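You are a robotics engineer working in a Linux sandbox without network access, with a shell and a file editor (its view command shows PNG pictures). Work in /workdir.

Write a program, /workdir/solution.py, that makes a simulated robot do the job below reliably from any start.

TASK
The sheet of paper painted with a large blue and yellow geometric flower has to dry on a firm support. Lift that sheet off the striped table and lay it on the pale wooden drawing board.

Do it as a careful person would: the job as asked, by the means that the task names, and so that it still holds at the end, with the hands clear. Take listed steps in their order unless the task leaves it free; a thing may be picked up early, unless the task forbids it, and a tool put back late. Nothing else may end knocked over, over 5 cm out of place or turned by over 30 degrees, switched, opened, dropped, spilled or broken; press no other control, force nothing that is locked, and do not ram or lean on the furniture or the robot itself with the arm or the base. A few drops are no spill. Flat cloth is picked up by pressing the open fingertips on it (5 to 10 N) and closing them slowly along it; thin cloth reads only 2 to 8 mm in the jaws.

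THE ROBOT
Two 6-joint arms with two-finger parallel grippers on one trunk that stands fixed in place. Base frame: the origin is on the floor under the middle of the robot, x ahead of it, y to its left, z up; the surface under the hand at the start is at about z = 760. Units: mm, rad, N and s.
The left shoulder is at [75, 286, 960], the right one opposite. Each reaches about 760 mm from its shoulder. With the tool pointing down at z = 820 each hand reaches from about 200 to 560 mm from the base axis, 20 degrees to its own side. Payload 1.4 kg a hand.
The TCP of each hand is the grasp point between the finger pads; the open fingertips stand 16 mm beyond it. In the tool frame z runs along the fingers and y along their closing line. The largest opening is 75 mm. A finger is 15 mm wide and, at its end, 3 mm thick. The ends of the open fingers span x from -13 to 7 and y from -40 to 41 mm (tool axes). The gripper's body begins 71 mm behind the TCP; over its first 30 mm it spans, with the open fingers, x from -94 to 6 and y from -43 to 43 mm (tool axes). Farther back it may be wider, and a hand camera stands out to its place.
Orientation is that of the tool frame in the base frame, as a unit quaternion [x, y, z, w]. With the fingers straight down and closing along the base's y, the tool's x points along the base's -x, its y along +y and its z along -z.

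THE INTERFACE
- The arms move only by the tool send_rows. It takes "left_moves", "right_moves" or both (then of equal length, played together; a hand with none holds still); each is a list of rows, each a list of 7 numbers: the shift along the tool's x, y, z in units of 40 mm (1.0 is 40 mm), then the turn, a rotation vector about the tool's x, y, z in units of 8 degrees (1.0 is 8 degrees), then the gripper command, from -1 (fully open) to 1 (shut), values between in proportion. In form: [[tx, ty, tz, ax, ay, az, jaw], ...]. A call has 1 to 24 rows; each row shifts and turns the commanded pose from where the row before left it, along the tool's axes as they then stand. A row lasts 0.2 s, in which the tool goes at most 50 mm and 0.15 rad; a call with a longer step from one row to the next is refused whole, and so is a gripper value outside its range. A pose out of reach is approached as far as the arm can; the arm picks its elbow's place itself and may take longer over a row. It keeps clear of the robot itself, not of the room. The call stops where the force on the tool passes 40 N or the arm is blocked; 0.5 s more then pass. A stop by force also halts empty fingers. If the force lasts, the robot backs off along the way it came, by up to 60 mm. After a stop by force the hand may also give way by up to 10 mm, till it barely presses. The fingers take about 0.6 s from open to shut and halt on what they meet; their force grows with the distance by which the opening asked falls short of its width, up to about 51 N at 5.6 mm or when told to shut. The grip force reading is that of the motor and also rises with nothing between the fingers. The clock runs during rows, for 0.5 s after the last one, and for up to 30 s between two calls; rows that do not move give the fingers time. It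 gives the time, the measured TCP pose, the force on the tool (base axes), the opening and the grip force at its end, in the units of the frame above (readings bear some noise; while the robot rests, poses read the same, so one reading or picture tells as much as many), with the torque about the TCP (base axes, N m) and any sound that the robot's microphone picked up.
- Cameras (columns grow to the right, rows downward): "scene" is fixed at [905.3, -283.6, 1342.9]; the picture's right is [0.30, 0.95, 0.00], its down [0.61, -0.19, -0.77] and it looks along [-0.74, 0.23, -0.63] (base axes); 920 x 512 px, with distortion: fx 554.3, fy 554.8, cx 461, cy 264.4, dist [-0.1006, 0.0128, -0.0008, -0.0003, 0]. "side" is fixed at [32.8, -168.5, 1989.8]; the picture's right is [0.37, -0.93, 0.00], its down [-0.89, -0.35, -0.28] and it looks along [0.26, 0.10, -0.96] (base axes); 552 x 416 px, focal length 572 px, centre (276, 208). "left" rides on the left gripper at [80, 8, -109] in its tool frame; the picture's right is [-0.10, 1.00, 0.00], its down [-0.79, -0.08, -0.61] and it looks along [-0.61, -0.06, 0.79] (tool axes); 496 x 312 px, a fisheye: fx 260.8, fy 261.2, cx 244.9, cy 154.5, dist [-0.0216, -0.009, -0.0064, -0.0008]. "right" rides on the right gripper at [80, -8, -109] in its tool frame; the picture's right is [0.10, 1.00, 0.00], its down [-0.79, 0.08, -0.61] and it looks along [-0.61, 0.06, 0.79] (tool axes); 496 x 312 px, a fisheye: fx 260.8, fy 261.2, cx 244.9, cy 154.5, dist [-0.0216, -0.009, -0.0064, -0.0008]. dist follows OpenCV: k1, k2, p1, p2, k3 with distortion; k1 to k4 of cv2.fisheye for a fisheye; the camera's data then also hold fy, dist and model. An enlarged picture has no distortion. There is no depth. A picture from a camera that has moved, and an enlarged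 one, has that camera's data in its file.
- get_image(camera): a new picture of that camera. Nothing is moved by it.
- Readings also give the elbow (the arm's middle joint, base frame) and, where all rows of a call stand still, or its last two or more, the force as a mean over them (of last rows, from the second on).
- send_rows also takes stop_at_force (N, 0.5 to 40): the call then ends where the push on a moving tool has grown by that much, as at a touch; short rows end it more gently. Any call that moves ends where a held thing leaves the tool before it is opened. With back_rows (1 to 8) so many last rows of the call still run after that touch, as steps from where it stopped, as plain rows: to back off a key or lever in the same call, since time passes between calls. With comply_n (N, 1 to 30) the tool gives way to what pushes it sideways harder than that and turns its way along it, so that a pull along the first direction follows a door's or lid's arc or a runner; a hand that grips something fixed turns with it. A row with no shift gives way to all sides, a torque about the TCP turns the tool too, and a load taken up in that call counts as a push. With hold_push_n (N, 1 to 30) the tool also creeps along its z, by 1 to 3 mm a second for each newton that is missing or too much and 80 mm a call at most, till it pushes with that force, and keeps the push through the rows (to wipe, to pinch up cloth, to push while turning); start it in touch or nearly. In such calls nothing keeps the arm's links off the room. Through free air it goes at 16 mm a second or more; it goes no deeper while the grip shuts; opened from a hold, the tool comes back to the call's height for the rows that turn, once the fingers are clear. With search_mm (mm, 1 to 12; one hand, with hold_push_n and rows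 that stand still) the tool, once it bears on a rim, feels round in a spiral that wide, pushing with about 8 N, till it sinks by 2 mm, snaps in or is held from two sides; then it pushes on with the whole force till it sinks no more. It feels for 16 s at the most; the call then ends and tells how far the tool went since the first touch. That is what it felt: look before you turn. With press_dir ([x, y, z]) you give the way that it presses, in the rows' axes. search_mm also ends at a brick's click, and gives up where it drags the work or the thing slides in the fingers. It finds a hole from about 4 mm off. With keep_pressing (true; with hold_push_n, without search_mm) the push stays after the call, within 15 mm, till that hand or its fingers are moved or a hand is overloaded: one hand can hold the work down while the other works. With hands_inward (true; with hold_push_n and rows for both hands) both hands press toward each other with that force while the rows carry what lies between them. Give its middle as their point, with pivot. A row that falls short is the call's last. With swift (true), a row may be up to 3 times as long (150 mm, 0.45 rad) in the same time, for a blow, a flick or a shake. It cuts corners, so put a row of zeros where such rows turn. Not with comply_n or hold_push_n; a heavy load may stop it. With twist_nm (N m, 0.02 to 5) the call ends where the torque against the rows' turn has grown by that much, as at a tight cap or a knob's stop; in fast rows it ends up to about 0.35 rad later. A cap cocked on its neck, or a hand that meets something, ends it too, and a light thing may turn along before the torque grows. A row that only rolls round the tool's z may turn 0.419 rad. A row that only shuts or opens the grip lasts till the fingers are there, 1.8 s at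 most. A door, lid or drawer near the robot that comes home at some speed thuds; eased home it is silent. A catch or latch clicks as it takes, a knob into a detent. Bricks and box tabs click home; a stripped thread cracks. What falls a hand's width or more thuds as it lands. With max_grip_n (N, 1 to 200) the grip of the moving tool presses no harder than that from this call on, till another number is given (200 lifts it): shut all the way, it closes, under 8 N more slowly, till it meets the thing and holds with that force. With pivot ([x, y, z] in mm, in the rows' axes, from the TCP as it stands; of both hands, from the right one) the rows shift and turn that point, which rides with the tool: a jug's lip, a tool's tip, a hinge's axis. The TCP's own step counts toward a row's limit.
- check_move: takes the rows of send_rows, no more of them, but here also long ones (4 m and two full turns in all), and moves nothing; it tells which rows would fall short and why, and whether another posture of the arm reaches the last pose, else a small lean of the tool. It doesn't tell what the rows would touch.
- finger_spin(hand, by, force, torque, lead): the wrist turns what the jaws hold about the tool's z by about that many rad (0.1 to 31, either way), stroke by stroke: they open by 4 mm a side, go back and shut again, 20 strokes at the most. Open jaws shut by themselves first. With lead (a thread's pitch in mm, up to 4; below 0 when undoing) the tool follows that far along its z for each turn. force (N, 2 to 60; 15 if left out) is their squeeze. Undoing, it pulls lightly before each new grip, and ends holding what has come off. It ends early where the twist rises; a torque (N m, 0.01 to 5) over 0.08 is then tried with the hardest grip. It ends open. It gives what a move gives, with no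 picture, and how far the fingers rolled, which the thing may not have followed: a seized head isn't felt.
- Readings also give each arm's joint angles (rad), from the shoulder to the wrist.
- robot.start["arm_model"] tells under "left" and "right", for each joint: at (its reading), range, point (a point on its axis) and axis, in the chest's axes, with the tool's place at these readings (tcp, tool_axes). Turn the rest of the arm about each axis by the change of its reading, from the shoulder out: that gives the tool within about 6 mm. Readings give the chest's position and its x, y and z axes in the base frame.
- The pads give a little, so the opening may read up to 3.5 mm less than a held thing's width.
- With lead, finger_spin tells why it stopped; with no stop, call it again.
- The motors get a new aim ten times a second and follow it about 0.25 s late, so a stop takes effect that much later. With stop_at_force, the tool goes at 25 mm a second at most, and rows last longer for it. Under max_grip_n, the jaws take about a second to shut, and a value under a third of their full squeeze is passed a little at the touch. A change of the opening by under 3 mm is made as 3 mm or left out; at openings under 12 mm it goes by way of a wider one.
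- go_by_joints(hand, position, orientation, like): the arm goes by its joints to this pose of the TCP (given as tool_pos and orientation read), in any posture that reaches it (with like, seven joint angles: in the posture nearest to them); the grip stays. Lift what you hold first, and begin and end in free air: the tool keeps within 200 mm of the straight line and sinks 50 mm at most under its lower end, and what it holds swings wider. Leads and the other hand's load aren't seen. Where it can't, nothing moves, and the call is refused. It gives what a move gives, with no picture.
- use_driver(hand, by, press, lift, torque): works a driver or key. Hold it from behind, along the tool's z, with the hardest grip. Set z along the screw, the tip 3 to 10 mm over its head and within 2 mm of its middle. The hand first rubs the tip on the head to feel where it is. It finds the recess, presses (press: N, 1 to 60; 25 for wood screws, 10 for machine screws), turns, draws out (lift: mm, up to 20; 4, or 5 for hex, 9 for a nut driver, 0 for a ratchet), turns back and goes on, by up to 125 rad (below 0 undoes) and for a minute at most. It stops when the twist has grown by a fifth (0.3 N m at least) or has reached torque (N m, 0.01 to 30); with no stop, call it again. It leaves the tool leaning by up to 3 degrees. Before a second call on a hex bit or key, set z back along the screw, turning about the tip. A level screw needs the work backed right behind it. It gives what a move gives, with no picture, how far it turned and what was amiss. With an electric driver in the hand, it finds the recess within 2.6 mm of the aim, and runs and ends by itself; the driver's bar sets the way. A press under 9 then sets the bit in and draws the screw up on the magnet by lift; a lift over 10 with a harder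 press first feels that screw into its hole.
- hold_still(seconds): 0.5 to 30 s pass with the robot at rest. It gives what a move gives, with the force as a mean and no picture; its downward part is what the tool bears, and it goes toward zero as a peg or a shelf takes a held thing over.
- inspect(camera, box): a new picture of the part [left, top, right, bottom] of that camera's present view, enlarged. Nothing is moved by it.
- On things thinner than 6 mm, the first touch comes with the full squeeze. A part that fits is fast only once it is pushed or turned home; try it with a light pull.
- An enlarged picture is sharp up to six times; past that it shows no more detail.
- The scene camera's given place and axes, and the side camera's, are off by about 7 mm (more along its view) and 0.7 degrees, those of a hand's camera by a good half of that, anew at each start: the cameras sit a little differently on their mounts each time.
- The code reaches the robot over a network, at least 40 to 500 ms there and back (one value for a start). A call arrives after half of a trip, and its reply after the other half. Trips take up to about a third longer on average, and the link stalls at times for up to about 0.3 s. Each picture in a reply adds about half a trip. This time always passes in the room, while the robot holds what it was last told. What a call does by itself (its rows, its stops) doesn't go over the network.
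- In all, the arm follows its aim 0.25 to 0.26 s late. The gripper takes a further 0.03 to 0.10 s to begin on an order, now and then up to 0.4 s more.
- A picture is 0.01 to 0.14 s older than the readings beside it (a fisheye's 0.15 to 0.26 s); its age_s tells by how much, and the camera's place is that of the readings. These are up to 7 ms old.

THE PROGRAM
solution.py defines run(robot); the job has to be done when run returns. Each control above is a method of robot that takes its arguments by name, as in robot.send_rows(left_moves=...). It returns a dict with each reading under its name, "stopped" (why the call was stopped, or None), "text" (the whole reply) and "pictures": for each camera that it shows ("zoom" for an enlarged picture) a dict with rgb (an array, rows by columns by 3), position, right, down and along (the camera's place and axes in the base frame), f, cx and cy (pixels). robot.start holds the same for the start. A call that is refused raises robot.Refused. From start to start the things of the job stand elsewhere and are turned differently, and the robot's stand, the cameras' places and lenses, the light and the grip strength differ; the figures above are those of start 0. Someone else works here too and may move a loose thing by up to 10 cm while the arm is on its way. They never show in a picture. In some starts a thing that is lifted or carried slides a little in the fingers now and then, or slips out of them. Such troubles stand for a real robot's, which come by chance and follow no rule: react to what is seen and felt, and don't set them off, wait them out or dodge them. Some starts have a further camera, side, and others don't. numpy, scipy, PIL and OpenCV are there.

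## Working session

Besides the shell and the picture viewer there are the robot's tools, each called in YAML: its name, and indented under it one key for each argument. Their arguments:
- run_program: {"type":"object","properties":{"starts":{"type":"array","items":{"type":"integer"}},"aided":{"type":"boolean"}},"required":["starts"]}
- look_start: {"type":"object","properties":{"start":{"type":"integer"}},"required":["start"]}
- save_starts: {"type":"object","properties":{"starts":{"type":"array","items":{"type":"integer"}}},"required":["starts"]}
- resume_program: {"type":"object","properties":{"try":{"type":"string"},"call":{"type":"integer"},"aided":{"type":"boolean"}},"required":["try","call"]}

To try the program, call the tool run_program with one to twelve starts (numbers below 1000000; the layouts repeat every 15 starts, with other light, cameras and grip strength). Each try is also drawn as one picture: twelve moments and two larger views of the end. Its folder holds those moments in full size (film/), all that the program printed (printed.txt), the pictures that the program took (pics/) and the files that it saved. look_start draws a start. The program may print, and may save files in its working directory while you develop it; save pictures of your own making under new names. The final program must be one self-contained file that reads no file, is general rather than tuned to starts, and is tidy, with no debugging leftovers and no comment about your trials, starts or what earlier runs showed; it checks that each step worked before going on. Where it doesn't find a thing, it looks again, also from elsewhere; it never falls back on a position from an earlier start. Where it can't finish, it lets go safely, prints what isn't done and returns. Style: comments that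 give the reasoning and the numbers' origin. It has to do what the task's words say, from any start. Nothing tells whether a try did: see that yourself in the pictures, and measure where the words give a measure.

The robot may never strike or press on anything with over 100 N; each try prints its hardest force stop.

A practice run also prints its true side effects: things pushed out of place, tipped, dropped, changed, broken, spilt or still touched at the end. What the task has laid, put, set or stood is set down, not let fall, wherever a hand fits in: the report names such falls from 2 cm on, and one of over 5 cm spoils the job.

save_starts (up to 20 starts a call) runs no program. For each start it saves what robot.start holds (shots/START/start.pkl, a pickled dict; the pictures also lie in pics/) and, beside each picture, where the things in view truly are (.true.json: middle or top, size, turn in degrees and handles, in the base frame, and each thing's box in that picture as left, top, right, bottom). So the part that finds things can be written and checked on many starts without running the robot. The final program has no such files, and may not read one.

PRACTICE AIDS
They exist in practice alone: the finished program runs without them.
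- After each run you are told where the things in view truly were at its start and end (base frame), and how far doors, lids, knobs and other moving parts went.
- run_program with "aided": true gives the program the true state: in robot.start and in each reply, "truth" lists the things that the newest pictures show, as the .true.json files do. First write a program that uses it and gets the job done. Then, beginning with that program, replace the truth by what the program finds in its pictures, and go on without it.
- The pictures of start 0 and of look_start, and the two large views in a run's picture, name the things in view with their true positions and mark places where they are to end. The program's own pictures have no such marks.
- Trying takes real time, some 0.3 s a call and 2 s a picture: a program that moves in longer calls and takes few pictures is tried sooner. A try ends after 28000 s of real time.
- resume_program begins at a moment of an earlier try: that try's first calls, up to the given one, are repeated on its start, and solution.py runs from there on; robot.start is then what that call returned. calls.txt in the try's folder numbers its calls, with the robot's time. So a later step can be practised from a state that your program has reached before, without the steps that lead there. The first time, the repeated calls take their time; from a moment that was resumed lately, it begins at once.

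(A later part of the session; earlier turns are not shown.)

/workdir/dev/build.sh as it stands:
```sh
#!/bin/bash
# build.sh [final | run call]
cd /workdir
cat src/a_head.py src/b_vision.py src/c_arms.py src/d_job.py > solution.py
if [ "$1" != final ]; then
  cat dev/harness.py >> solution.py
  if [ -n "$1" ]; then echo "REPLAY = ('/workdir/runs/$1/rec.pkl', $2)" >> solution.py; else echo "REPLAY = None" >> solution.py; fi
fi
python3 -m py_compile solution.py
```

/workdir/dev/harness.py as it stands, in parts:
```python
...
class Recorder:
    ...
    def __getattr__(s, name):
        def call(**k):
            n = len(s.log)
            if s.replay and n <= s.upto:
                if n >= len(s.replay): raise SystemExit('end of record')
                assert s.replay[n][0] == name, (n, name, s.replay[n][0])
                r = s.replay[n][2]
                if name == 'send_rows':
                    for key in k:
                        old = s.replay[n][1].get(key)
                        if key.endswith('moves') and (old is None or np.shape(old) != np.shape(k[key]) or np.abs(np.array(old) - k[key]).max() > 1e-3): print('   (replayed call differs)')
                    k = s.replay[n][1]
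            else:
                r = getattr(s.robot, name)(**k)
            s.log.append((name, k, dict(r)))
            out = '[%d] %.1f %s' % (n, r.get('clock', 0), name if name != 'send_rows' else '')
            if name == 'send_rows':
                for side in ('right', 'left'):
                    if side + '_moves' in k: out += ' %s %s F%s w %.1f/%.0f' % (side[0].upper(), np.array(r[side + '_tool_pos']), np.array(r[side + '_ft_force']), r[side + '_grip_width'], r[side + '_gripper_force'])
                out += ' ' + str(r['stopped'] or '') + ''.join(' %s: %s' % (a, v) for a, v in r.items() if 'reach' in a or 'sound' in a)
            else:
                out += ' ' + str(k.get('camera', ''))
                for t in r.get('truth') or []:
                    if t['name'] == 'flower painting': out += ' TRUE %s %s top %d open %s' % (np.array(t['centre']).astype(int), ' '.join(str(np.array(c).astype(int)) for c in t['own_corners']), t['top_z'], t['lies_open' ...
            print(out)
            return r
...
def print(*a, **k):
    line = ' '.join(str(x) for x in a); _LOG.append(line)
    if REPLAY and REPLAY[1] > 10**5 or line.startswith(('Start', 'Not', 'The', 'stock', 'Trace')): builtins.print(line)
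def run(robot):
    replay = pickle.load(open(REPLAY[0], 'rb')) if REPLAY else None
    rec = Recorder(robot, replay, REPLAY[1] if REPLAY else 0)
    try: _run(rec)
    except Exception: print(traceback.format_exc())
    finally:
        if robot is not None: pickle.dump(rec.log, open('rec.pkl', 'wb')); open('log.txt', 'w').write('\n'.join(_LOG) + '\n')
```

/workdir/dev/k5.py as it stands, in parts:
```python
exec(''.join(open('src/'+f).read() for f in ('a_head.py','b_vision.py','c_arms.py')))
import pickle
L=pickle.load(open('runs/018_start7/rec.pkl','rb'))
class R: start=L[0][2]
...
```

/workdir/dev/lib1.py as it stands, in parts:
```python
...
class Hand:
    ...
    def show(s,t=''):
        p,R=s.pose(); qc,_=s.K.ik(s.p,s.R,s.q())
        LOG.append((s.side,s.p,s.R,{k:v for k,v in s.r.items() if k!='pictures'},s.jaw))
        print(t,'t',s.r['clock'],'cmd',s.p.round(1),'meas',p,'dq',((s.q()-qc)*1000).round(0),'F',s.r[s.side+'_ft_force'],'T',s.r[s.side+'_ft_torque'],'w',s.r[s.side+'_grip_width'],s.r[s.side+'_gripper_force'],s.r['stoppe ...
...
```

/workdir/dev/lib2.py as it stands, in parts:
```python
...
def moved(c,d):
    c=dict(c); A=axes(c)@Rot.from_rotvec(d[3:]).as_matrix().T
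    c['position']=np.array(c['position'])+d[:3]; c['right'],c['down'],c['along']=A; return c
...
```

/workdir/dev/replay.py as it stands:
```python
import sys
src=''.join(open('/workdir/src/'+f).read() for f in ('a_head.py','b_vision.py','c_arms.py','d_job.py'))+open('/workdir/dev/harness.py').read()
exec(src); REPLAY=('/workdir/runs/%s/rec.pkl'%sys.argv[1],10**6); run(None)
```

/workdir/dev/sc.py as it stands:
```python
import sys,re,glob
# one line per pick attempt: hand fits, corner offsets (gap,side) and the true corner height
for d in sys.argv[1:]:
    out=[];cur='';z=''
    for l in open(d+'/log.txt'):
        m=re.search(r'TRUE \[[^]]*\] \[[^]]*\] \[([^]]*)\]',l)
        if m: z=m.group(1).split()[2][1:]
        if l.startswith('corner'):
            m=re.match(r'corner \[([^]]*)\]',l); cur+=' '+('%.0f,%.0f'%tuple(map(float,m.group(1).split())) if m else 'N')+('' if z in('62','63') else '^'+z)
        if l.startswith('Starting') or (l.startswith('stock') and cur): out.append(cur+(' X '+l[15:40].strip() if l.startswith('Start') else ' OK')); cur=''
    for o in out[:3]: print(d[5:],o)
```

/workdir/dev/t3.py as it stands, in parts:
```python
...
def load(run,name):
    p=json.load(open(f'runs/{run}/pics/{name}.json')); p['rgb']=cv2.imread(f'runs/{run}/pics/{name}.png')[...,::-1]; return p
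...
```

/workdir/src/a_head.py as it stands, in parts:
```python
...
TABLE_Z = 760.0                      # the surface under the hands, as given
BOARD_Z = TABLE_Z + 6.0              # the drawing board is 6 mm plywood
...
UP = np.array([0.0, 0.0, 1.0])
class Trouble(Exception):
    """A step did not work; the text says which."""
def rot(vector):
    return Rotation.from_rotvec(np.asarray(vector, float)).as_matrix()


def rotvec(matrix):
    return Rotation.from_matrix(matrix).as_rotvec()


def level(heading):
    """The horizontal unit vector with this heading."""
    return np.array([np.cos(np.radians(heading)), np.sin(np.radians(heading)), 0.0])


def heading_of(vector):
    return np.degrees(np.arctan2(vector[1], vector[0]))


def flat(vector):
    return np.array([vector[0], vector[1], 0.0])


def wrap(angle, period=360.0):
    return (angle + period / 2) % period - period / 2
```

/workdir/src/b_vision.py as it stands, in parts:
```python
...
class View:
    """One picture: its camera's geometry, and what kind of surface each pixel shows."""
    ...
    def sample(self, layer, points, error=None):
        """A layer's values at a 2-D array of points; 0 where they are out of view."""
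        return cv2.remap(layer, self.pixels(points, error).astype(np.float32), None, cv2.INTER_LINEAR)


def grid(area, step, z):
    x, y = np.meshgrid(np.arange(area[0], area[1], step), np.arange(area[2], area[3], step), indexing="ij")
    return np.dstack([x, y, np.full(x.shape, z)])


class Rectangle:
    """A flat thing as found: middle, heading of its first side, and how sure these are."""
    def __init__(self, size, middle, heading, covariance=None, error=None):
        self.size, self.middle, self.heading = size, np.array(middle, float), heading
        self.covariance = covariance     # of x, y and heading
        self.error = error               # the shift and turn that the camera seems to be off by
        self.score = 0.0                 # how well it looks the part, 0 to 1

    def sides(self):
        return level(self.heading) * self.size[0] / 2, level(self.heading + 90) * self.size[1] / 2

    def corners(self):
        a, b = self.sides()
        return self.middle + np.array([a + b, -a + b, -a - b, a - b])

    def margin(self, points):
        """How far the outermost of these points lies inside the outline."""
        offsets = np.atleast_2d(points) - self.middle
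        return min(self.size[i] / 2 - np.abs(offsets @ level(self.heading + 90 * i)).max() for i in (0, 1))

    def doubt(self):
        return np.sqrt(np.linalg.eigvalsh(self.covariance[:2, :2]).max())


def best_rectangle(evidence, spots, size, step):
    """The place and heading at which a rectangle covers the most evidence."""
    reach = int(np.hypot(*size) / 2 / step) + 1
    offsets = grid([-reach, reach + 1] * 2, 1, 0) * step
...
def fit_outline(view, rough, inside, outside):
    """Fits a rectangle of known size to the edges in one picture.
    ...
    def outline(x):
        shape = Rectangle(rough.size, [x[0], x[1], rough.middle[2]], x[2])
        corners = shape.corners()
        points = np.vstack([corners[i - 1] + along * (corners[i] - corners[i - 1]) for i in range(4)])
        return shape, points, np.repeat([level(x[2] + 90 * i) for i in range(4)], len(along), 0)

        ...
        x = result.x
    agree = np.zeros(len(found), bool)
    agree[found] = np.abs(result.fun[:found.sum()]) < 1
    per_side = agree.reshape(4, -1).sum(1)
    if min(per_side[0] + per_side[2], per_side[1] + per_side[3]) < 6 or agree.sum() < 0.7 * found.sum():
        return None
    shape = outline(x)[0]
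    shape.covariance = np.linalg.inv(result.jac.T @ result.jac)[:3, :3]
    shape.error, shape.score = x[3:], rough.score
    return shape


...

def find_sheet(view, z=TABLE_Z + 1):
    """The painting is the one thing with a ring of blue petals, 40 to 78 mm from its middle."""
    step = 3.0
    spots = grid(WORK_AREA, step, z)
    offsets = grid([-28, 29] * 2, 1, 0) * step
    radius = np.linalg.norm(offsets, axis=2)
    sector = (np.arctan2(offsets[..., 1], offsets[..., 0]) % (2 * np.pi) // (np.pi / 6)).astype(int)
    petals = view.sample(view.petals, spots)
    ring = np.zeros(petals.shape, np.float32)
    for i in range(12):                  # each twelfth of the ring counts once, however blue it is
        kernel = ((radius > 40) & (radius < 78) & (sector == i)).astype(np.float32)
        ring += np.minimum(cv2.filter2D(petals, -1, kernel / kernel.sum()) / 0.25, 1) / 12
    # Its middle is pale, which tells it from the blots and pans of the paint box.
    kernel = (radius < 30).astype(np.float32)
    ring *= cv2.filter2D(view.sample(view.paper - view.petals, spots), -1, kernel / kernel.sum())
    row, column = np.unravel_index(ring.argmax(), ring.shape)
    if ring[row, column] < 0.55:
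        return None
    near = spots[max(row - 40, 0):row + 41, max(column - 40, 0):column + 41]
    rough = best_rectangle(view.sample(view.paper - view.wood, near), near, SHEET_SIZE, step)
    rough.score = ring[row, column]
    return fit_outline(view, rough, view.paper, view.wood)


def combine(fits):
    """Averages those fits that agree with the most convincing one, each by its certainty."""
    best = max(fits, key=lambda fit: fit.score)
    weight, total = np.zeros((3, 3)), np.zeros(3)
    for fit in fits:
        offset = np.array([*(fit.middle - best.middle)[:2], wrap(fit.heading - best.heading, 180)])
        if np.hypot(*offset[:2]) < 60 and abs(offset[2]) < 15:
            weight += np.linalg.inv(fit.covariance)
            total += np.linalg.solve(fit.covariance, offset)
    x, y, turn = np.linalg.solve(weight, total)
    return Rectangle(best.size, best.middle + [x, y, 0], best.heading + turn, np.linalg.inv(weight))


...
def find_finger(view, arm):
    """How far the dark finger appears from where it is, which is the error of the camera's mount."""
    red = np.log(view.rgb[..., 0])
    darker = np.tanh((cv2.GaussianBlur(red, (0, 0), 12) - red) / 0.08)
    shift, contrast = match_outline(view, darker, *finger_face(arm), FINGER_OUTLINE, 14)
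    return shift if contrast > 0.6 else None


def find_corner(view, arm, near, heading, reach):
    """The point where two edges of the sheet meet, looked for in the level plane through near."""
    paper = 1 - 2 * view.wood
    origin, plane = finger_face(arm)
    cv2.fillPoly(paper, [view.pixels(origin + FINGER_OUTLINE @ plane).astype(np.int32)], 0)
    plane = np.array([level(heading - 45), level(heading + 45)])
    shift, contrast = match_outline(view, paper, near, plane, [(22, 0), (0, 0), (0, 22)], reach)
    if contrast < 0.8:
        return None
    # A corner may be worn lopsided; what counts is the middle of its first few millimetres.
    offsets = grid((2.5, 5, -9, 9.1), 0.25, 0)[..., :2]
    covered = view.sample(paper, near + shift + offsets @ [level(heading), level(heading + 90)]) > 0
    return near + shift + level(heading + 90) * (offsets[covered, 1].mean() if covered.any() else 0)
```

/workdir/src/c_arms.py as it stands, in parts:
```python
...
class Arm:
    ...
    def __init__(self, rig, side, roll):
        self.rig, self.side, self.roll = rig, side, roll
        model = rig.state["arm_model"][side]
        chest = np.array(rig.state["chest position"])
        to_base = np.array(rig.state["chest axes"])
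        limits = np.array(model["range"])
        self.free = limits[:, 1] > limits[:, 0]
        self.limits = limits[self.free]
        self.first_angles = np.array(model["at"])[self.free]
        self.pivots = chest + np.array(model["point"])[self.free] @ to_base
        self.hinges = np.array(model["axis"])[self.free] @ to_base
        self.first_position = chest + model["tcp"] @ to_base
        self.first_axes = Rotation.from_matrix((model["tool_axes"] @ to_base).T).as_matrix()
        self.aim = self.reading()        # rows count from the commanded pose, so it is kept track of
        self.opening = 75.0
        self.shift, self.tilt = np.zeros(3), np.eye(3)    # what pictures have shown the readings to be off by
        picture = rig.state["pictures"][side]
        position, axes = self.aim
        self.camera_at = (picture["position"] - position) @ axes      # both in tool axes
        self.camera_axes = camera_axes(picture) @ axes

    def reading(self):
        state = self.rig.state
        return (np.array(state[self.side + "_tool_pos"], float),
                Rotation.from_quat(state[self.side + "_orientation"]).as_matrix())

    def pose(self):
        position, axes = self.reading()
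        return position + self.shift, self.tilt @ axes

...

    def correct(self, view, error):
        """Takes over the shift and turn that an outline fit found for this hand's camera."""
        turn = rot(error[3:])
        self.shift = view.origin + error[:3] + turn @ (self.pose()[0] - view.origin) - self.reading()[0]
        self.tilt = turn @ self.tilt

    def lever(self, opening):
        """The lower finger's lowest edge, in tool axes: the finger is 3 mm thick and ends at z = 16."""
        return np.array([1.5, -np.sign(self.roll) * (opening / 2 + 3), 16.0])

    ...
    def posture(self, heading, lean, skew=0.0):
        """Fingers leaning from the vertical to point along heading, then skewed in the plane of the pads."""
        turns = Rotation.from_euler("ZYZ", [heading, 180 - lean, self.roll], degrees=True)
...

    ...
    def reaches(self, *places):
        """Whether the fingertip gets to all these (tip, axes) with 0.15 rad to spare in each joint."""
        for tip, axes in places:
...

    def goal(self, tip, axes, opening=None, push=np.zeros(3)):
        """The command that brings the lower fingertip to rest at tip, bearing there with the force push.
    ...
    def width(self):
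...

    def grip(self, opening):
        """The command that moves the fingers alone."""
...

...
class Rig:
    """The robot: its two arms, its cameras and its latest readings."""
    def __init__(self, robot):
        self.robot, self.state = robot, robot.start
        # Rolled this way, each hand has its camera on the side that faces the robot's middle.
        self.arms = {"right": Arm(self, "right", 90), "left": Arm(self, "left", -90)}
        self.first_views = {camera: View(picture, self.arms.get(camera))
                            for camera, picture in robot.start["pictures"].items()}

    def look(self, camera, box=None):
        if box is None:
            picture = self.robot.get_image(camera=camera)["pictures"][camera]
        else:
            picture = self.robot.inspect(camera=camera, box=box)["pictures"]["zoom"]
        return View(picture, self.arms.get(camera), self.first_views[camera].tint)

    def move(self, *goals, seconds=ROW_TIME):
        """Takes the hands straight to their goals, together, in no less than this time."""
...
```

View /workdir/dev/m.jpg

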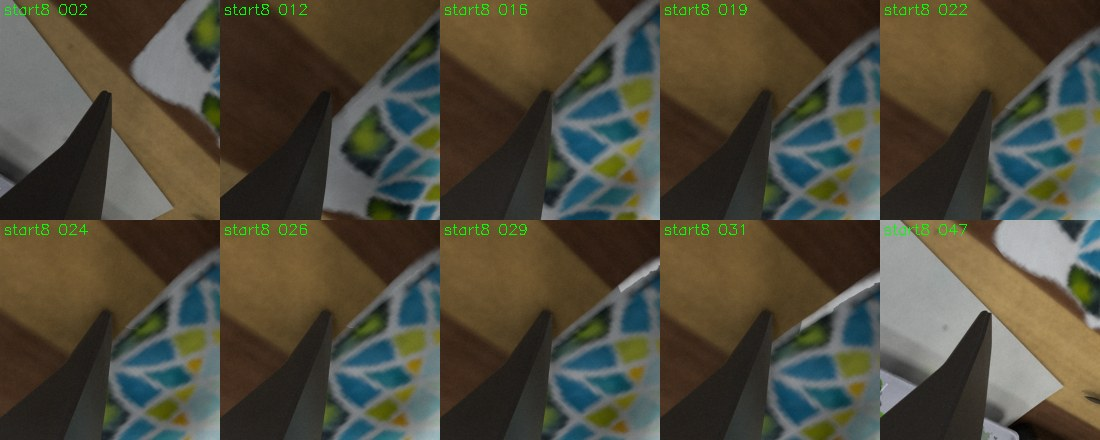

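```bash
cd /workdir; cp -r src dev/src_v20; python3 - <<'E'
p='src/b_vision.py'; s=open(p).read()
s=s.replace("""    shape.error, shape.score = x[3:], rough.score
""","""    shape.error, shape.score, shape.support = x[3:], rough.score, agree.sum() - result.cost
""")
s=s.replace("""        self.score = 0.0                 # how well it looks the part, 0 to 1
""","""        self.score = 0.0                 # how well it looks the part, 0 to 1
        self.support = 0.0               # edge points that bear it out, less the fit's misfit
""")
s=s.replace("""    rough.score = ring[row, column]
    return fit_outline(view, rough, view.paper, view.wood)
""","""    rough.score = ring[row, column]
    # The sheet is so nearly square that a tilted camera confuses its sides: both ways round are fitted.
    fits = []
    for _ in range(2):
        fits.append(fit_outline(view, rough, view.paper, view.wood))
        rough.heading += 90
    return max(filter(None, fits), key=lambda fit: fit.support, default=None)
""")
open(p,'w').write(s)
E
cat > dev/t4.py <<'E'
import sys,pickle,glob
src=''.join(open('src/'+f).read() for f in ('a_head.py','b_vision.py','c_arms.py'))
src=src.replace("    return max(filter(None, fits)","    ALL[:]=fits\n    return max(filter(None, fits)")
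ALL=[]; exec(src); np.set_printoptions(suppress=True,precision=0,linewidth=200)
def job(d):
    L=pickle.load(open(d+'/rec.pkl','rb'))
    class R: start=L[0][2]
    rig=Rig(R); rig.state=L[1][2]; A=rig.arms['right']
    f=find_finger(View(L[2][2]['pictures']['zoom'],A,rig.first_views['right'].tint),A)
    if f is not None: A.camera_at-=f@A.pose()[1]
    out=d[5:]
    for name,k,r in L[3:7]:
        if name=='get_image' and k['camera'] in('right','left'):
            c=k['camera']; ALL[:]=[]
            true=[t for t in L[0][2]['truth'] if t['name']=='flower painting']
            fit=find_sheet(View(r['pictures'][c],rig.arms[c],rig.first_views[c].tint))
            tc=[t for t in L[2][2]['truth'] if t['name']=='flower painting'][0]['centre']
            out+=' | '+c+(' none' if fit is None else ' d%s h%.0f z%.0f tilt%.1f sup %s'%(fit.middle[:2]-tc[:2],wrap(fit.heading,180),fit.error[2],np.degrees(np.linalg.norm(fit.error[3:])),[None if a is None else round(a.support) for a in sorted(ALL,key=lambda a:-(a.support if a else -99))]))
    return out
from multiprocessing import Pool
print('\n'.join(Pool(4).map(job,sys.argv[1:])))
E
python3 dev/t4.py runs/019* runs/020*
cat > dev/t5.py <<'E'
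import sys,io,contextlib
src=''.join(open('/workdir/dev/src_v20/'+f).read() for f in ('a_head.py','b_vision.py','c_arms.py','d_job.py'))+open('/workdir/dev/harness.py').read()
src=src.replace("    if contrast < 0.8:","    CC.append(contrast)\n    if contrast < 0.8:").replace("if n >= len(s.replay)","if n >= min(len(s.replay),36)")
def job(d):
    g={'CC':[]}; exec(src,g); g['REPLAY']=(d+'/rec.pkl',10**4)
    with contextlib.redirect_stdout(io.StringIO()):
        try: g['run'](None)
        except SystemExit: pass
    return d[5:]+' '+' '.join('%.2f'%c for c in g['CC'])
from multiprocessing import Pool
print('\n'.join(Pool(4).map(job,sys.argv[1:])))
E
python3 dev/t5.py runs/019* runs/020_start{0,1,4,6,8,9,11,14}
```

```text
019_start3 | right d[-3. -8.] h1 z18 tilt1.1 sup [44, 42] | left d[-8. -2.] h2 z0 tilt2.3 sup [42, 40]
019_start5 | right d[ 2. 13.] h2 z7 tilt1.8 sup [40, 34] | left d[ 6. -4.] h4 z9 tilt3.8 sup [42, 41]
019_start7 | right d[-16.  -6.] h3 z7 tilt3.1 sup [43, 40] | left d[-12.   8.] h2 z1 tilt4.0 sup [47, 42]
020_start0 | right d[  1. -13.] h-6 z1 tilt1.0 sup [44, 35] | left none
020_start1 | right d[-8. -6.] h0 z4 tilt0.7 sup [40, 29] | left d[-3.  0.] h-0 z6 tilt0.6 sup [44, 33]
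020_start10 | right d[-10.   3.] h2 z21 tilt4.0 sup [44, 44] | left d[-3.  4.] h1 z1 tilt5.3 sup [44, 37]
020_start11 | right d[-13.   7.] h3 z3 tilt3.0 sup [42, 32] | left d[-7. -4.] h-1 z5 tilt0.9 sup [42, 38]
020_start12 | right d[-3.  1.] h3 z1 tilt2.7 sup [42, 34] | left d[1. 4.] h3 z8 tilt1.4 sup [44, 32]
020_start13 | right d[-13.  -5.] h3 z8 tilt2.1 sup [39, 35] | left d[0. 4.] h5 z5 tilt3.7 sup [44, 39]
020_start14 | right d[-3. 12.] h3 z24 tilt5.9 sup [36, 31] | left d[ 9. -3.] h1 z14 tilt1.8 sup [44, 35]
020_start2 | right d[-25.   8.] h4 z8 tilt4.9 sup [36, 36] | left d[ 2. -3.] h1 z10 tilt0.5 sup [42, 33]
020_start4 | right d[  3. -12.] h-83 z-17 tilt3.3 sup [47, 43] | left d[-12.  -7.] h-0 z8 tilt4.4 sup [45, 42]
020_start6 | right d[-3. -1.] h1 z20 tilt3.1 sup [39, 32] | left d[-8.  7.] h4 z-1 tilt5.0 sup [42, 38]
020_start8 | right d[-19.  -2.] h1 z-3 tilt3.5 sup [43, 35] | left d[-16. -10.] h1 z9 tilt4.5 sup [42, 18]
020_start9 | right d[-16.   5.] h0 z5 tilt4.1 sup [37, 35] | left d[-20.  -3.] h-1 z1 tilt5.0 sup [42, 42]
019_start3 1.23 1.26 1.26 1.23 1.14 1.08 1.03 0.85 0.77
019_start5 1.15 1.16 1.16 1.10 1.06 0.91 0.93 0.79
019_start7 1.19 1.20 1.19 1.16 1.13 1.04 1.01 0.89 0.85 0.59
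020_start0 1.24 1.22 1.11 1.06 1.01 0.98 0.91 0.75 0.69 0.73 0.66
020_start1 1.18 1.18 1.18 1.16 1.10 1.10 0.86 0.79 0.68
020_start4 0.16
020_start6 1.28 1.29 1.30 1.28 1.27 1.18 1.18 1.10 1.00
020_start8 0.87 0.81 0.89 0.89 0.90 0.90 0.83 0.64
020_start9 1.22 1.21 1.19 1.19 1.14 1.15 0.95 0.94 0.79
020_start11 1.30 1.27 1.26 1.21 1.20 1.13 1.07 0.91 0.98 0.91
020_start14 0.43 0.16
```

```bash
cd /workdir; python3 - <<'E'
p='src/b_vision.py'; s=open(p).read()
s=s.replace('''def find_sheet(view, z=TABLE_Z + 1):
    """The painting is the one thing with a ring of blue petals, 40 to 78 mm from its middle."""
''','''def find_sheet(view, z, heading=None):
    """The painting is the one thing with a ring of blue petals, 40 to 78 mm from its middle.

    It is so nearly square that a tilted camera confuses its long and short sides. They are
    assigned by heading where that is known; otherwise both ways round are fitted.
    """
''')
old=s[s.index("    # The sheet is so nearly square that a tilted"):s.index("def combine")]
s=s.replace(old,'''    fits = []
    for _ in range(2):
        if heading is None or abs(wrap(rough.heading - heading, 180)) <= 45:
            fits.append(fit_outline(view, rough, view.paper, view.wood))
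        rough.heading += 90
    return max(filter(None, fits), key=lambda fit: fit.support, default=None)


''')
s=s.replace("""    if contrast < 0.8:
        return None
""","""    if contrast < 0.95:                  # the frayed corner reaches 1 to 1.3, a single straight edge 0.9
        return None
""")
s=s.replace('''    def margin(self, points):
        """How far the outermost of these points lies inside the outline."""
        offsets = np.atleast_2d(points) - self.middle
        return min(self.size[i] / 2 - np.abs(offsets @ level(self.heading + 90 * i)).max() for i in (0, 1))

    def doubt(self):
        return np.sqrt(np.linalg.eigvalsh(self.covariance[:2, :2]).max())
''','''    def margin(self, points):
        """How far each point lies inside the outline; negative outside."""
        return np.minimum(*(self.size[i] / 2 - np.abs((points - self.middle) @ level(self.heading + 90 * i))
                            for i in (0, 1)))

    def shifted(self, shift):
        return Rectangle(self.size, self.middle + shift, self.heading)

    def onto(self, other):
        """The turn about the vertical that lays this outline along another finding of the same thing."""
        return rot(UP * np.radians(wrap(other.heading - self.heading, 180)))
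''')
open(p,'w').write(s)

p='src/c_arms.py'; s=open(p).read()
old=s[s.index("    def correct(self"):s.index("    def lever")]
s=s.replace(old,'''    def correct(self, view, fit, sheet):
        """Corrects the readings so that the fit in this hand's picture falls on the sheet as known.

        The readings are up to 6 degrees off. The fit itself gives the height and the tilt;
        its place and heading, set against the sheet's, give the rest.
        """
        turn, swing = rot(fit.error[3:]), fit.onto(sheet)
        position = view.origin + fit.error[:3] + turn @ (self.pose()[0] - view.origin)
        self.shift = sheet.middle + swing @ (position - fit.middle) - self.reading()[0]
        self.tilt = swing @ turn @ self.tilt

    def forget_correction(self):
        self.shift, self.tilt = np.zeros(3), np.eye(3)

''')
s=s.replace('''        self.shift, self.tilt = np.zeros(3), np.eye(3)    # what pictures have shown the readings to be off by
''','''        self.shift, self.tilt = np.zeros(3), np.eye(3)    # what the readings have been found to be off by
''')
s=s.replace("# Rolled this way, each hand has its camera on the side that faces the robot's middle.","# Rolled this way, the hands' cameras stand out on the side where the two hands face each other.")
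s+='''
    def touch_down(self, arm, spot, axes):
        """Lowers a fingertip, 6 mm at a time, until it bears on the surface at spot.

        The force reading is mostly friction. But in free air the tip follows within 2 or 3 mm,
        so a reading 4.5 mm above the goal means contact, and tells the surface's height.
        """
        for depth in range(6, 37, 6):
            self.move(arm.goal(spot - UP * depth, axes), seconds=1.0)
            if arm.tip()[2] > spot[2] - depth + 4.5:
                arm.shift[2] += spot[2] - arm.tip()[2]
                return
        raise Trouble(f"the {arm.side} fingertip meets no surface")
'''
open(p,'w').write(s)
E
cat > src/d_job.py <<'E'


# ---------------------------------------------------------------- the job

OPEN, NARROW = 50.0, 16.0            # jaws: room for a corner to rise between them; one fingertip pressing
UPRIGHT, RAMP = 20.0, 52.0           # lean of the taking hand: a stop for the corner, then a slope it slides up
SKEW = 15.0                          # swings the gripper's wide side up and away from the paint box
CORNER_HEIGHT = 2.5                  # the painted paper curls up by this much at its corners
HOLD_DISTANCE = 135.0                # corner to holding finger: enough free paper to bend without a crease
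HOLD_FORCE, DRAG_FORCE = 4.0, 1.2    # paper slides on wood at about 0.3 of the load, and not on the fingertip
GRIP_HEIGHT = 24.0                   # with the fingertip this high, the sheet bends no tighter than it springs back
GRIP_TO_MIDDLE = 66.0                # half the diagonal is 111 mm, of which 45 end up in the jaws
CARRY_HEIGHT = 160.0                 # the sheet hangs 140 mm below the fingertip
CLOSE_UP = [150, 80, 260, 170]       # the lower fingertip and what lies before it, in the hand's picture


class Press:
    """A fingertip set down on the sheet, which holds it there or drags it along."""

    def __init__(self, rig, arm, spot, axes):
        rig.move(arm.goal(spot + UP * 25, axes, NARROW))
        rig.touch_down(arm, spot, axes)
        self.arm, self.tip, self.axes = arm, arm.tip(), arm.pose()[1]

    def drag(self, shift):
        self.tip = self.tip + shift
        return self.arm.goal(self.tip, self.axes, push=shift / np.linalg.norm(shift) * DRAG_FORCE - UP * HOLD_FORCE)

    def release(self, drift=0.0):
        return self.arm.goal(self.tip + drift + UP * 25, self.axes)


class Job:
    def __init__(self, robot):
        self.rig = Rig(robot)
        self.taker, self.helper = self.rig.arms["right"], self.rig.arms["left"]
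        self.board = None
        self.sightings = {}          # camera: (view, fit) of the sheet at the latest look
        self.heading = 50.0          # the way the taking hand points; this one suits both arms' reach

    # ---- looking

    def look_round(self, *cameras):
        return {camera: self.rig.look(camera) for camera in self.rig.first_views if not cameras or camera in cameras}

    def surface(self, point):
        """The point on the table or the board that lies under this one."""
        return flat(point) + UP * (BOARD_Z if self.board and self.board.margin(point) > 0 else TABLE_Z)

    def locate_board(self, views):
        fits = list(filter(None, map(find_board, views.values())))
        if fits:
            self.board = combine(fits)
        return bool(fits)

    def locate_sheet(self, views, heading=None):
        """The sheet as all cameras together see it, or None. The fixed ones go first and settle its heading."""
        self.sightings = {}
        for camera, view in sorted(views.items(), key=lambda item: item[1].on_hand):
            known = heading if view.on_hand else None
            fit = find_sheet(view, TABLE_Z + 1, known)
            if fit and self.surface(fit.middle)[2] > TABLE_Z:
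                fit = find_sheet(view, BOARD_Z + 1, known)
            if fit:
                self.sightings[camera] = view, fit
                sheet = combine([fit for _, fit in self.sightings.values()])
                heading = sheet.heading
        return sheet if self.sightings else None

    def lookout(self, arm, turn=0):
        """A hand well off to its own side, out of the fixed cameras' way, its camera facing the work."""
        tip, heading = ([300, -270, 965], 120) if arm is self.taker else ([300, 400, 965], -140)
        return arm.goal(np.array(tip, float), arm.posture(heading + turn, 0))

    def take_stock(self, views):
        """Finds board and sheet; where one is missing, looks again with the hands' cameras turned."""
        for turn in (0, -25, 25, None):
            sheet = self.locate_sheet(views) if self.locate_board(views) else None
            if sheet or turn is None:
                return sheet
            self.rig.move(self.lookout(self.taker, turn), self.lookout(self.helper, turn))
            views = self.look_round()

    # ---- making room

    def corner_of(self, sheet, heading):
        """The corner whose way inward is nearest to this heading, and that way."""
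        quarter = round(wrap(heading - sheet.heading - 225) / 90)
        return self.surface(sheet.corners()[quarter % 4]), wrap(sheet.heading + 225 + 90 * quarter)

    def plan_scoop(self, sheet):
        """The corner to take, the way into it and the holding hand's axes; None if out of reach."""
        taker, helper = self.taker, self.helper
        for wish in (self.heading, 50):
            corner, heading = self.corner_of(sheet, wish)
            spot = corner + level(heading) * HOLD_DISTANCE
            if taker.reaches((corner + UP * 50, taker.posture(heading, UPRIGHT)),
                             (corner, taker.posture(heading, RAMP, SKEW))):
                for lean in (45, 51, 57):        # the flatter the hand, the farther it gets
                    axes = helper.posture(heading - 90, lean)
                    if helper.reaches((spot + UP * 25, axes), (spot + level(heading) * 12, axes)):
                        return corner, heading, axes
        return None

    def bare_table(self, sheet, points):
        """At which points some camera sees bare table, or the sheet itself.

        Each picture is read relative to its own fit of the sheet, which cancels that camera's error.
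        """
        wood = np.max([view.sample(view.wood, fit.middle + (points - sheet.middle) @ fit.onto(sheet), fit.error)
                       for view, fit in self.sightings.values()], axis=0)
        return ((wood > 0.5) & (self.board.margin(points) < -5)) | (sheet.margin(points) > -6)

    def way_to_room(self, sheet, spare):
        """How to shift the sheet so that it is in reach, with bare table at its corner; None if it is so now.

        The fingertip needs about 15 mm around the corner, and the camera needs wood to see it against.
        """
        points = sheet.middle + grid([-220, 221] * 2, 4.0, 0)
        blocked = ~self.bare_table(sheet, points)

        def clutter(place, radius):
            corner = self.corner_of(place, self.heading)[0]
            return blocked[np.linalg.norm(points - corner, axis=2) < radius].mean()

        def cost(shift):
            place = sheet.shifted(shift)
            return clutter(place, 35) + 20 * blocked[place.margin(points) > -8].mean() + np.linalg.norm(shift) / 1000

        if clutter(sheet, 15 + spare) < 0.1 and self.plan_scoop(sheet):
            return None
        for shift in sorted(grid([-90, 91] * 2, 15.0, 0).reshape(-1, 3), key=cost):
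            if self.plan_scoop(sheet.shifted(shift + [20, -10, 0])) and self.plan_scoop(sheet.shifted(shift)):
                return shift if shift.any() else None
        return flat([540, -50, 0] - sheet.middle) / 2      # far off: half way to where both hands reach well

    def slide(self, spot, shift):
        """Drags the sheet by one fingertip pressed on it at spot."""
        rig, taker = self.rig, self.taker
        postures = (taker.posture(heading, lean) for lean in (30, 50) for heading in (60, 90, 30, 120))
        axes = next((axes for axes in postures
                     if taker.reaches((spot + UP * 130, axes), (spot, axes), (spot + shift, axes))), None)
        if axes is None:
            raise Trouble("the painting is out of reach")
        rig.move(taker.goal(spot + UP * 130, axes, NARROW))
        press = Press(rig, taker, spot, axes)
        steps = int(np.linalg.norm(shift) // 30) + 1
        for _ in range(steps):
            rig.move(press.drag(shift / steps), seconds=1.2)
        rig.move(press.release(), seconds=0.8)

    # ---- picking up

    def approach(self, sheet):
        """Brings both hands over the sheet and has each find its true place against it."""
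        rig, taker, helper = self.rig, self.taker, self.helper
        corner, heading, axes = self.plan_scoop(sheet)
        standby = corner + level(heading) * (HOLD_DISTANCE - 30) + level(heading + 90) * 110 + UP * 130
        for height in (50, 70, 90):
            rig.move(taker.goal(corner - level(heading) * 10 + UP * height, taker.posture(heading, UPRIGHT), OPEN),
                     helper.goal(standby, axes, NARROW))
            finger = find_finger(rig.look("right", CLOSE_UP), taker)
            if finger is not None:
                taker.camera_at -= finger @ taker.pose()[1]
            now = self.locate_sheet(self.look_round(), sheet.heading)
            if now and np.linalg.norm(now.middle - sheet.middle) > 35:       # more than the cameras disagree by
                raise Trouble("the painting has been moved")
            if finger is not None and "right" in self.sightings:
                for side, arm in rig.arms.items():
                    if side in self.sightings:
                        arm.correct(*self.sightings[side], now)
                corner, self.heading = self.corner_of(now, heading)
                return corner, axes
        raise Trouble("the right hand gets no clear view of the painting")

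    def corner_offset(self, plane, height=0.0, reach=18):
        """How far the corner lies ahead of the pad and to the left of its middle; None if it is not seen."""
        taker = self.taker
        view, tip = self.rig.look("right", CLOSE_UP), taker.tip()
        near = tip + plane[0] * 8 + UP * (CORNER_HEIGHT - height)
        corner = find_corner(view, taker, near, heading_of(plane[0]), reach)
        # The pad lies 2.7 mm ahead of the finger's lowest edge: its thickness, at the upright lean.
        return None if corner is None else plane @ (corner - tip) - [2.7, -0.5]

    def meet_corner(self, press, corner, plane):
        """Stands the lower finger on the table before the corner and feeds the corner against its pad."""
        rig, taker = self.rig, self.taker
        axes = taker.posture(heading_of(plane[0]), UPRIGHT)
        rig.move(taker.goal(corner - plane[0] * 12 + UP * 18, axes), seconds=0.8)
        offset = self.corner_offset(plane, taker.tip()[2] - corner[2], reach=24)
        standing = touching = False
        for _ in range(14):
            if offset is None:
                raise Trouble("the corner is not to be seen")
            gap, side = offset
            if touching and abs(side) < 3:       # farther out it slips off the pad's edge
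                return side
            if standing and not touching and 0 < gap < 14 and abs(side) < 1.5 + 0.4 * max(gap, 2.5):
                # The gap reads 1 to 3 mm at contact, so the last step is taken blind, and a little too far.
                touching = gap < 3.2
                step = gap + 1.5 if touching else np.clip(gap - 3, 1.5, 4)
                rig.move(press.drag(-np.array([step, 0.6 * side]) @ plane), seconds=0.6)
            else:
                # A landing is true to about 3 mm, so 8 mm are left.
                spot = flat(taker.tip() + (offset - [8, 0]) @ plane) + UP * corner[2]
                rig.move(taker.goal(spot + UP * 11, axes), seconds=0.6)
                rig.touch_down(taker, spot, axes)
                standing, touching = True, False
            offset = self.corner_offset(plane)
        raise Trouble("the corner does not meet the pad")

    def scoop(self, press, plane, side):
        """Tips the finger back into a ramp, feeds the corner up it and closes on it."""
        rig, taker = self.rig, self.taker
        tip, ahead, heading = taker.tip(), plane[0], heading_of(plane[0])
        for part in (1 / 3, 2 / 3, 1):
            # The readings drift by up to 5 mm as the wrist turns; 5 N keep the tip on its spot through that.
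            axes = taker.posture(heading, UPRIGHT + (RAMP - UPRIGHT) * part, SKEW * part)
            rig.move(taker.goal(tip, axes, push=ahead - UP * 5), press.drag(-ahead * 2), seconds=1.2)
            taker.shift[2] += tip[2] - taker.tip()[2]
        rig.move(press.drag(-ahead * 4), seconds=0.6)
        # The camera looks from the left, so a risen corner appears shifted to the right, or is lost.
        # One that has stayed where it was would buckle under any more feed.
        offset = self.corner_offset(plane)
        if offset is not None and offset[1] > side - 3.5:
            raise Trouble("the corner does not ride up the pad")
        rig.move(press.drag(-ahead * 6), seconds=0.6)
        rig.move(taker.goal(taker.tip() + ahead * 20 + UP * GRIP_HEIGHT, axes, 14), seconds=1.4)
        rig.move(taker.grip(0), seconds=0.8)
        self.check_grip()

    def holding(self):
        return self.taker.opening == 0 and self.taker.width() > 0.6      # the sheet reads 1.5 mm, empty jaws 0

    def check_grip(self):
        if not self.holding():
            raise Trouble("the painting is not in the jaws")

    def pick_up(self, sheet):
        rig, taker = self.rig, self.taker
        corner, axes = self.approach(sheet)
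        plane = np.array([level(self.heading), level(self.heading + 90)])
        press = Press(rig, self.helper, self.surface(corner + plane[0] * HOLD_DISTANCE), axes)
        # Under load the finger gives way by about 4 mm along its length. This takes
        # that back, and takes up the joints' slack in the direction of the feed.
        rig.move(press.drag(np.array([-3, 4]) @ plane), seconds=0.6)
        self.scoop(press, plane, self.meet_corner(press, corner, plane))
        rig.move(press.release(plane[0] * 5), seconds=0.8)
        rig.move(taker.goal(flat(taker.tip()) + UP * (TABLE_Z + CARRY_HEIGHT), taker.posture(self.heading, RAMP, SKEW)),
                 self.lookout(self.helper))
        self.check_grip()

    # ---- laying down

    def lay_heading(self):
        """A heading near the arm's easiest, 100, that lays the sheet about square on the board."""
        taker, middle = self.taker, self.board.middle

        def cost(heading):
            return abs(wrap(heading - self.board.heading - 45, 90)) + (heading - 100) ** 2 / 50

        for heading in sorted(range(20, 135, 5), key=cost):
            axes, tip = taker.posture(heading, RAMP, SKEW), middle - level(heading) * GRIP_TO_MIDDLE
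            if taker.reaches((tip + UP * CARRY_HEIGHT, axes), (tip, axes), (tip - level(heading) * 55, axes)):
                return heading
        raise Trouble("the board is out of reach")

    def carry(self):
        """Brings the sheet over the board, following it if it is moved. Gives the spot for the fingertip."""
        cameras = "scene", "side", "left"
        self.locate_board(self.look_round(*cameras))
        for _ in range(4):
            middle, self.heading = self.board.middle, self.lay_heading()
            spot = middle - level(self.heading) * GRIP_TO_MIDDLE
            self.rig.move(self.taker.goal(flat(spot) + UP * (TABLE_Z + CARRY_HEIGHT),
                                          self.taker.posture(self.heading, RAMP, SKEW)), seconds=2.4)
            self.check_grip()
            self.locate_board(self.look_round(*cameras))
            if np.linalg.norm(self.board.middle - middle) < 25:
                return spot
        raise Trouble("the board does not stay in place")

    def set_down(self, spot):
        """Lowers the sheet until most of it lies, then draws the lower finger out from under its corner."""
        rig, taker = self.rig, self.taker
        axes, back = taker.posture(self.heading, RAMP, SKEW), -level(self.heading)
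        rig.move(taker.goal(spot + UP * (GRIP_HEIGHT + 4), axes), seconds=2.4)
        rig.move(taker.goal(spot + back * 10 + UP * 15, axes, 30), seconds=1.0)
        rig.move(taker.goal(spot + back * 55 + UP * 15, axes), seconds=1.6)
        rig.move(taker.goal(spot + back * 70 + UP * 90, axes))

    # ---- the whole

    def stand_clear(self):
        """From any state: puts down what is held, lifts the fingertips and draws both hands aside."""
        rig = self.rig
        if self.holding():
            self.set_down(self.surface(self.taker.tip()))
        for arm in (self.helper, self.taker):
            if arm.tip()[2] < TABLE_Z + 60:
                axes = arm.pose()[1]
                # The taking finger may have the corner on it, so it backs out, but only once it is unloaded.
                back = -flat(axes[:, 2]) * (50 if arm is self.taker else 0)
                rig.move(arm.goal(arm.tip() + UP * 8, axes, max(arm.opening, NARROW)), seconds=0.6)
                rig.move(arm.goal(arm.tip() + back + UP * 20, axes), seconds=1.2)
                rig.move(arm.goal(arm.tip() + UP * 70, axes))
        for arm in rig.arms.values():
            arm.forget_correction()      # it holds only near the posture in which it was found
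        rig.move(self.lookout(self.taker), self.lookout(self.helper))

    def improve(self, sheet, after_trouble):
        """Does the next thing that the sheet's place calls for."""
        margin = self.board.margin(sheet.middle)
        if margin > -30:
            # It already lies on the board in part: pressed where the board bears it, it slides on.
            toward = flat(self.board.middle - sheet.middle)
            inset = toward / np.linalg.norm(toward) * max(0, 25 - margin)
            self.slide(self.surface(sheet.middle + inset), toward)
            return
        shift = self.way_to_room(sheet, 15 if after_trouble else 0)
        if shift is not None:
            self.slide(self.surface(sheet.middle), shift)
        else:
            self.pick_up(sheet)
            self.set_down(self.carry())

    def do(self):
        """Looks and acts in turn until the sheet is seen lying well on the board."""
        views, after_trouble = self.rig.first_views, False
        for tries_left in range(12, -1, -1):
            sheet = self.take_stock(views)
            if sheet is None:
                raise Trouble("the painting or the board is not to be seen")
            # 10 mm to spare cover what the cameras may be off by.
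            if self.board.margin(sheet.corners()).min() > 10 and np.linalg.norm(sheet.middle - self.board.middle) < 35:
                return
            if tries_left == 0:
                raise Trouble("the painting does not lie well on the board")
            try:
                self.improve(sheet, after_trouble)
                after_trouble = False
            except (Trouble, self.rig.robot.Refused) as trouble:
                print("Starting over:", trouble)
                after_trouble = True
            self.stand_clear()
            views = self.look_round()


def run(robot):
    try:
        Job(robot).do()
        print("The painting lies on the drawing board.")
    except (Trouble, robot.Refused) as trouble:
        print("Not done:", trouble)
E
python3 - <<'E'
p='/workdir/dev/harness.py'; s=open(p).read()
s=s.replace("def run(robot):\n    replay","""def _spy(cls, name, show):
    f = getattr(cls, name)
    def g(self, *a, **k):
        r = f(self, *a, **k); show(self, r, *a); return r
    setattr(cls, name, g)
_spy(Job, 'corner_offset', lambda j, r, *a: print('corner', r))
_spy(Job, 'locate_sheet', lambda j, r, *a: print('sheet', *['%s %s %.0f;' % (c, f.middle[:2].round(), wrap(f.heading, 180)) for c, (v, f) in j.sightings.items()]))
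_spy(Job, 'take_stock', lambda j, r, *a: print('Stock', r and r.middle.round(), j.board and j.board.middle.round(), r and j.board.margin(r.corners()).min().round()))
_spy(Job, 'way_to_room', lambda j, r, *a: r is None or print('The slide', r))
_spy(Arm, 'correct', lambda j, r, *a: print('correct', j.side, j.shift, np.degrees(rotvec(j.tilt))))
def run(robot):
    replay""")
open(p,'w').write(s)
E
sed -i "s/l.startswith('stock')/l.lower().startswith('stock')/" dev/sc.py
dev/build.sh
cat > dev/t6.py <<'E'
import sys,pickle,glob,time
exec(''.join(open('src/'+f).read() for f in ('a_head.py','b_vision.py','c_arms.py','d_job.py'))); np.set_printoptions(suppress=True,precision=0,linewidth=200)
def job(s):
    class R: start=pickle.load(open('shots/%d/start.pkl'%s,'rb'))
    j=Job(R); v=j.rig.first_views; t=time.process_time()
    j.locate_board(v); sheet=j.locate_sheet(v); t1=time.process_time()
    a=j.way_to_room(sheet,0); t2=time.process_time(); b=j.way_to_room(sheet,15); t3=time.process_time()
    return '%d %s %s | %s %s | %.1f %.1f %.1f s'%(s,sheet.middle[:2],' '.join('%s:%.0f'%(c[:2],wrap(f.heading,180)) for c,(_,f) in j.sightings.items()),a,b,t1-t,t2-t1,t3-t2)
from multiprocessing import Pool
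print('\n'.join(Pool(4).map(job,range(20))))
E
python3 dev/t6.py
```

```text
0 [ 594. -103.] sc:3 ri:-6 | None None | 1.6 0.0 0.0 s
1 [598. -69.] sc:3 si:3 ri:1 | None None | 1.9 0.0 0.0 s
2 [586. -71.] sc:3 si:2 ri:7 | None None | 1.9 0.0 0.0 s
3 [637. -72.] sc:2 si:2 | None None | 1.4 0.1 0.1 s
4 [626. -77.] sc:2 si:2 ri:1 | None None | 1.9 0.1 0.1 s
5 [592. -72.] sc:2 si:2 ri:2 | None None | 1.6 0.0 0.0 s
6 [590. -70.] sc:1 si:2 ri:1 | None None | 1.9 0.0 0.0 s
7 [533. -76.] sc:2 si:2 ri:4 | None [ 0. 15.  0.] | 2.0 0.0 0.2 s
8 [583. -64.] sc:2 si:2 ri:-0 | None None | 2.0 0.0 0.0 s
9 [584. -75.] sc:2 si:1 ri:3 | None [ 0. 15.  0.] | 1.9 0.0 0.2 s
10 [ 583. -120.] sc:2 si:2 ri:2 le:6 | None None | 2.1 0.1 0.1 s
11 [634. -53.] sc:2 si:2 | None [-15.  15.   0.] | 1.8 0.1 2.5 s
12 [639. -74.] sc:2 si:2 ri:3 | None None | 1.9 0.1 0.1 s
13 [545. -71.] sc:3 ri:3 | None None | 2.0 0.0 0.0 s
14 [592. -17.] sc:3 si:1 ri:5 | None None | 2.0 0.0 0.0 s
15 [ 588. -103.] sc:2 si:2 | None None | 1.8 0.0 0.0 s
16 [584. -68.] sc:2 si:3 ri:0 | None None | 2.1 0.0 0.0 s
17 [582. -63.] sc:2 si:2 ri:5 | None None | 2.1 0.0 0.0 s
18 [640. -60.] sc:2 ri:0 | None None | 1.8 0.1 0.1 s
19 [631. -69.] sc:2 si:-89 ri:1 | None None | 1.6 0.1 0.1 s
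```

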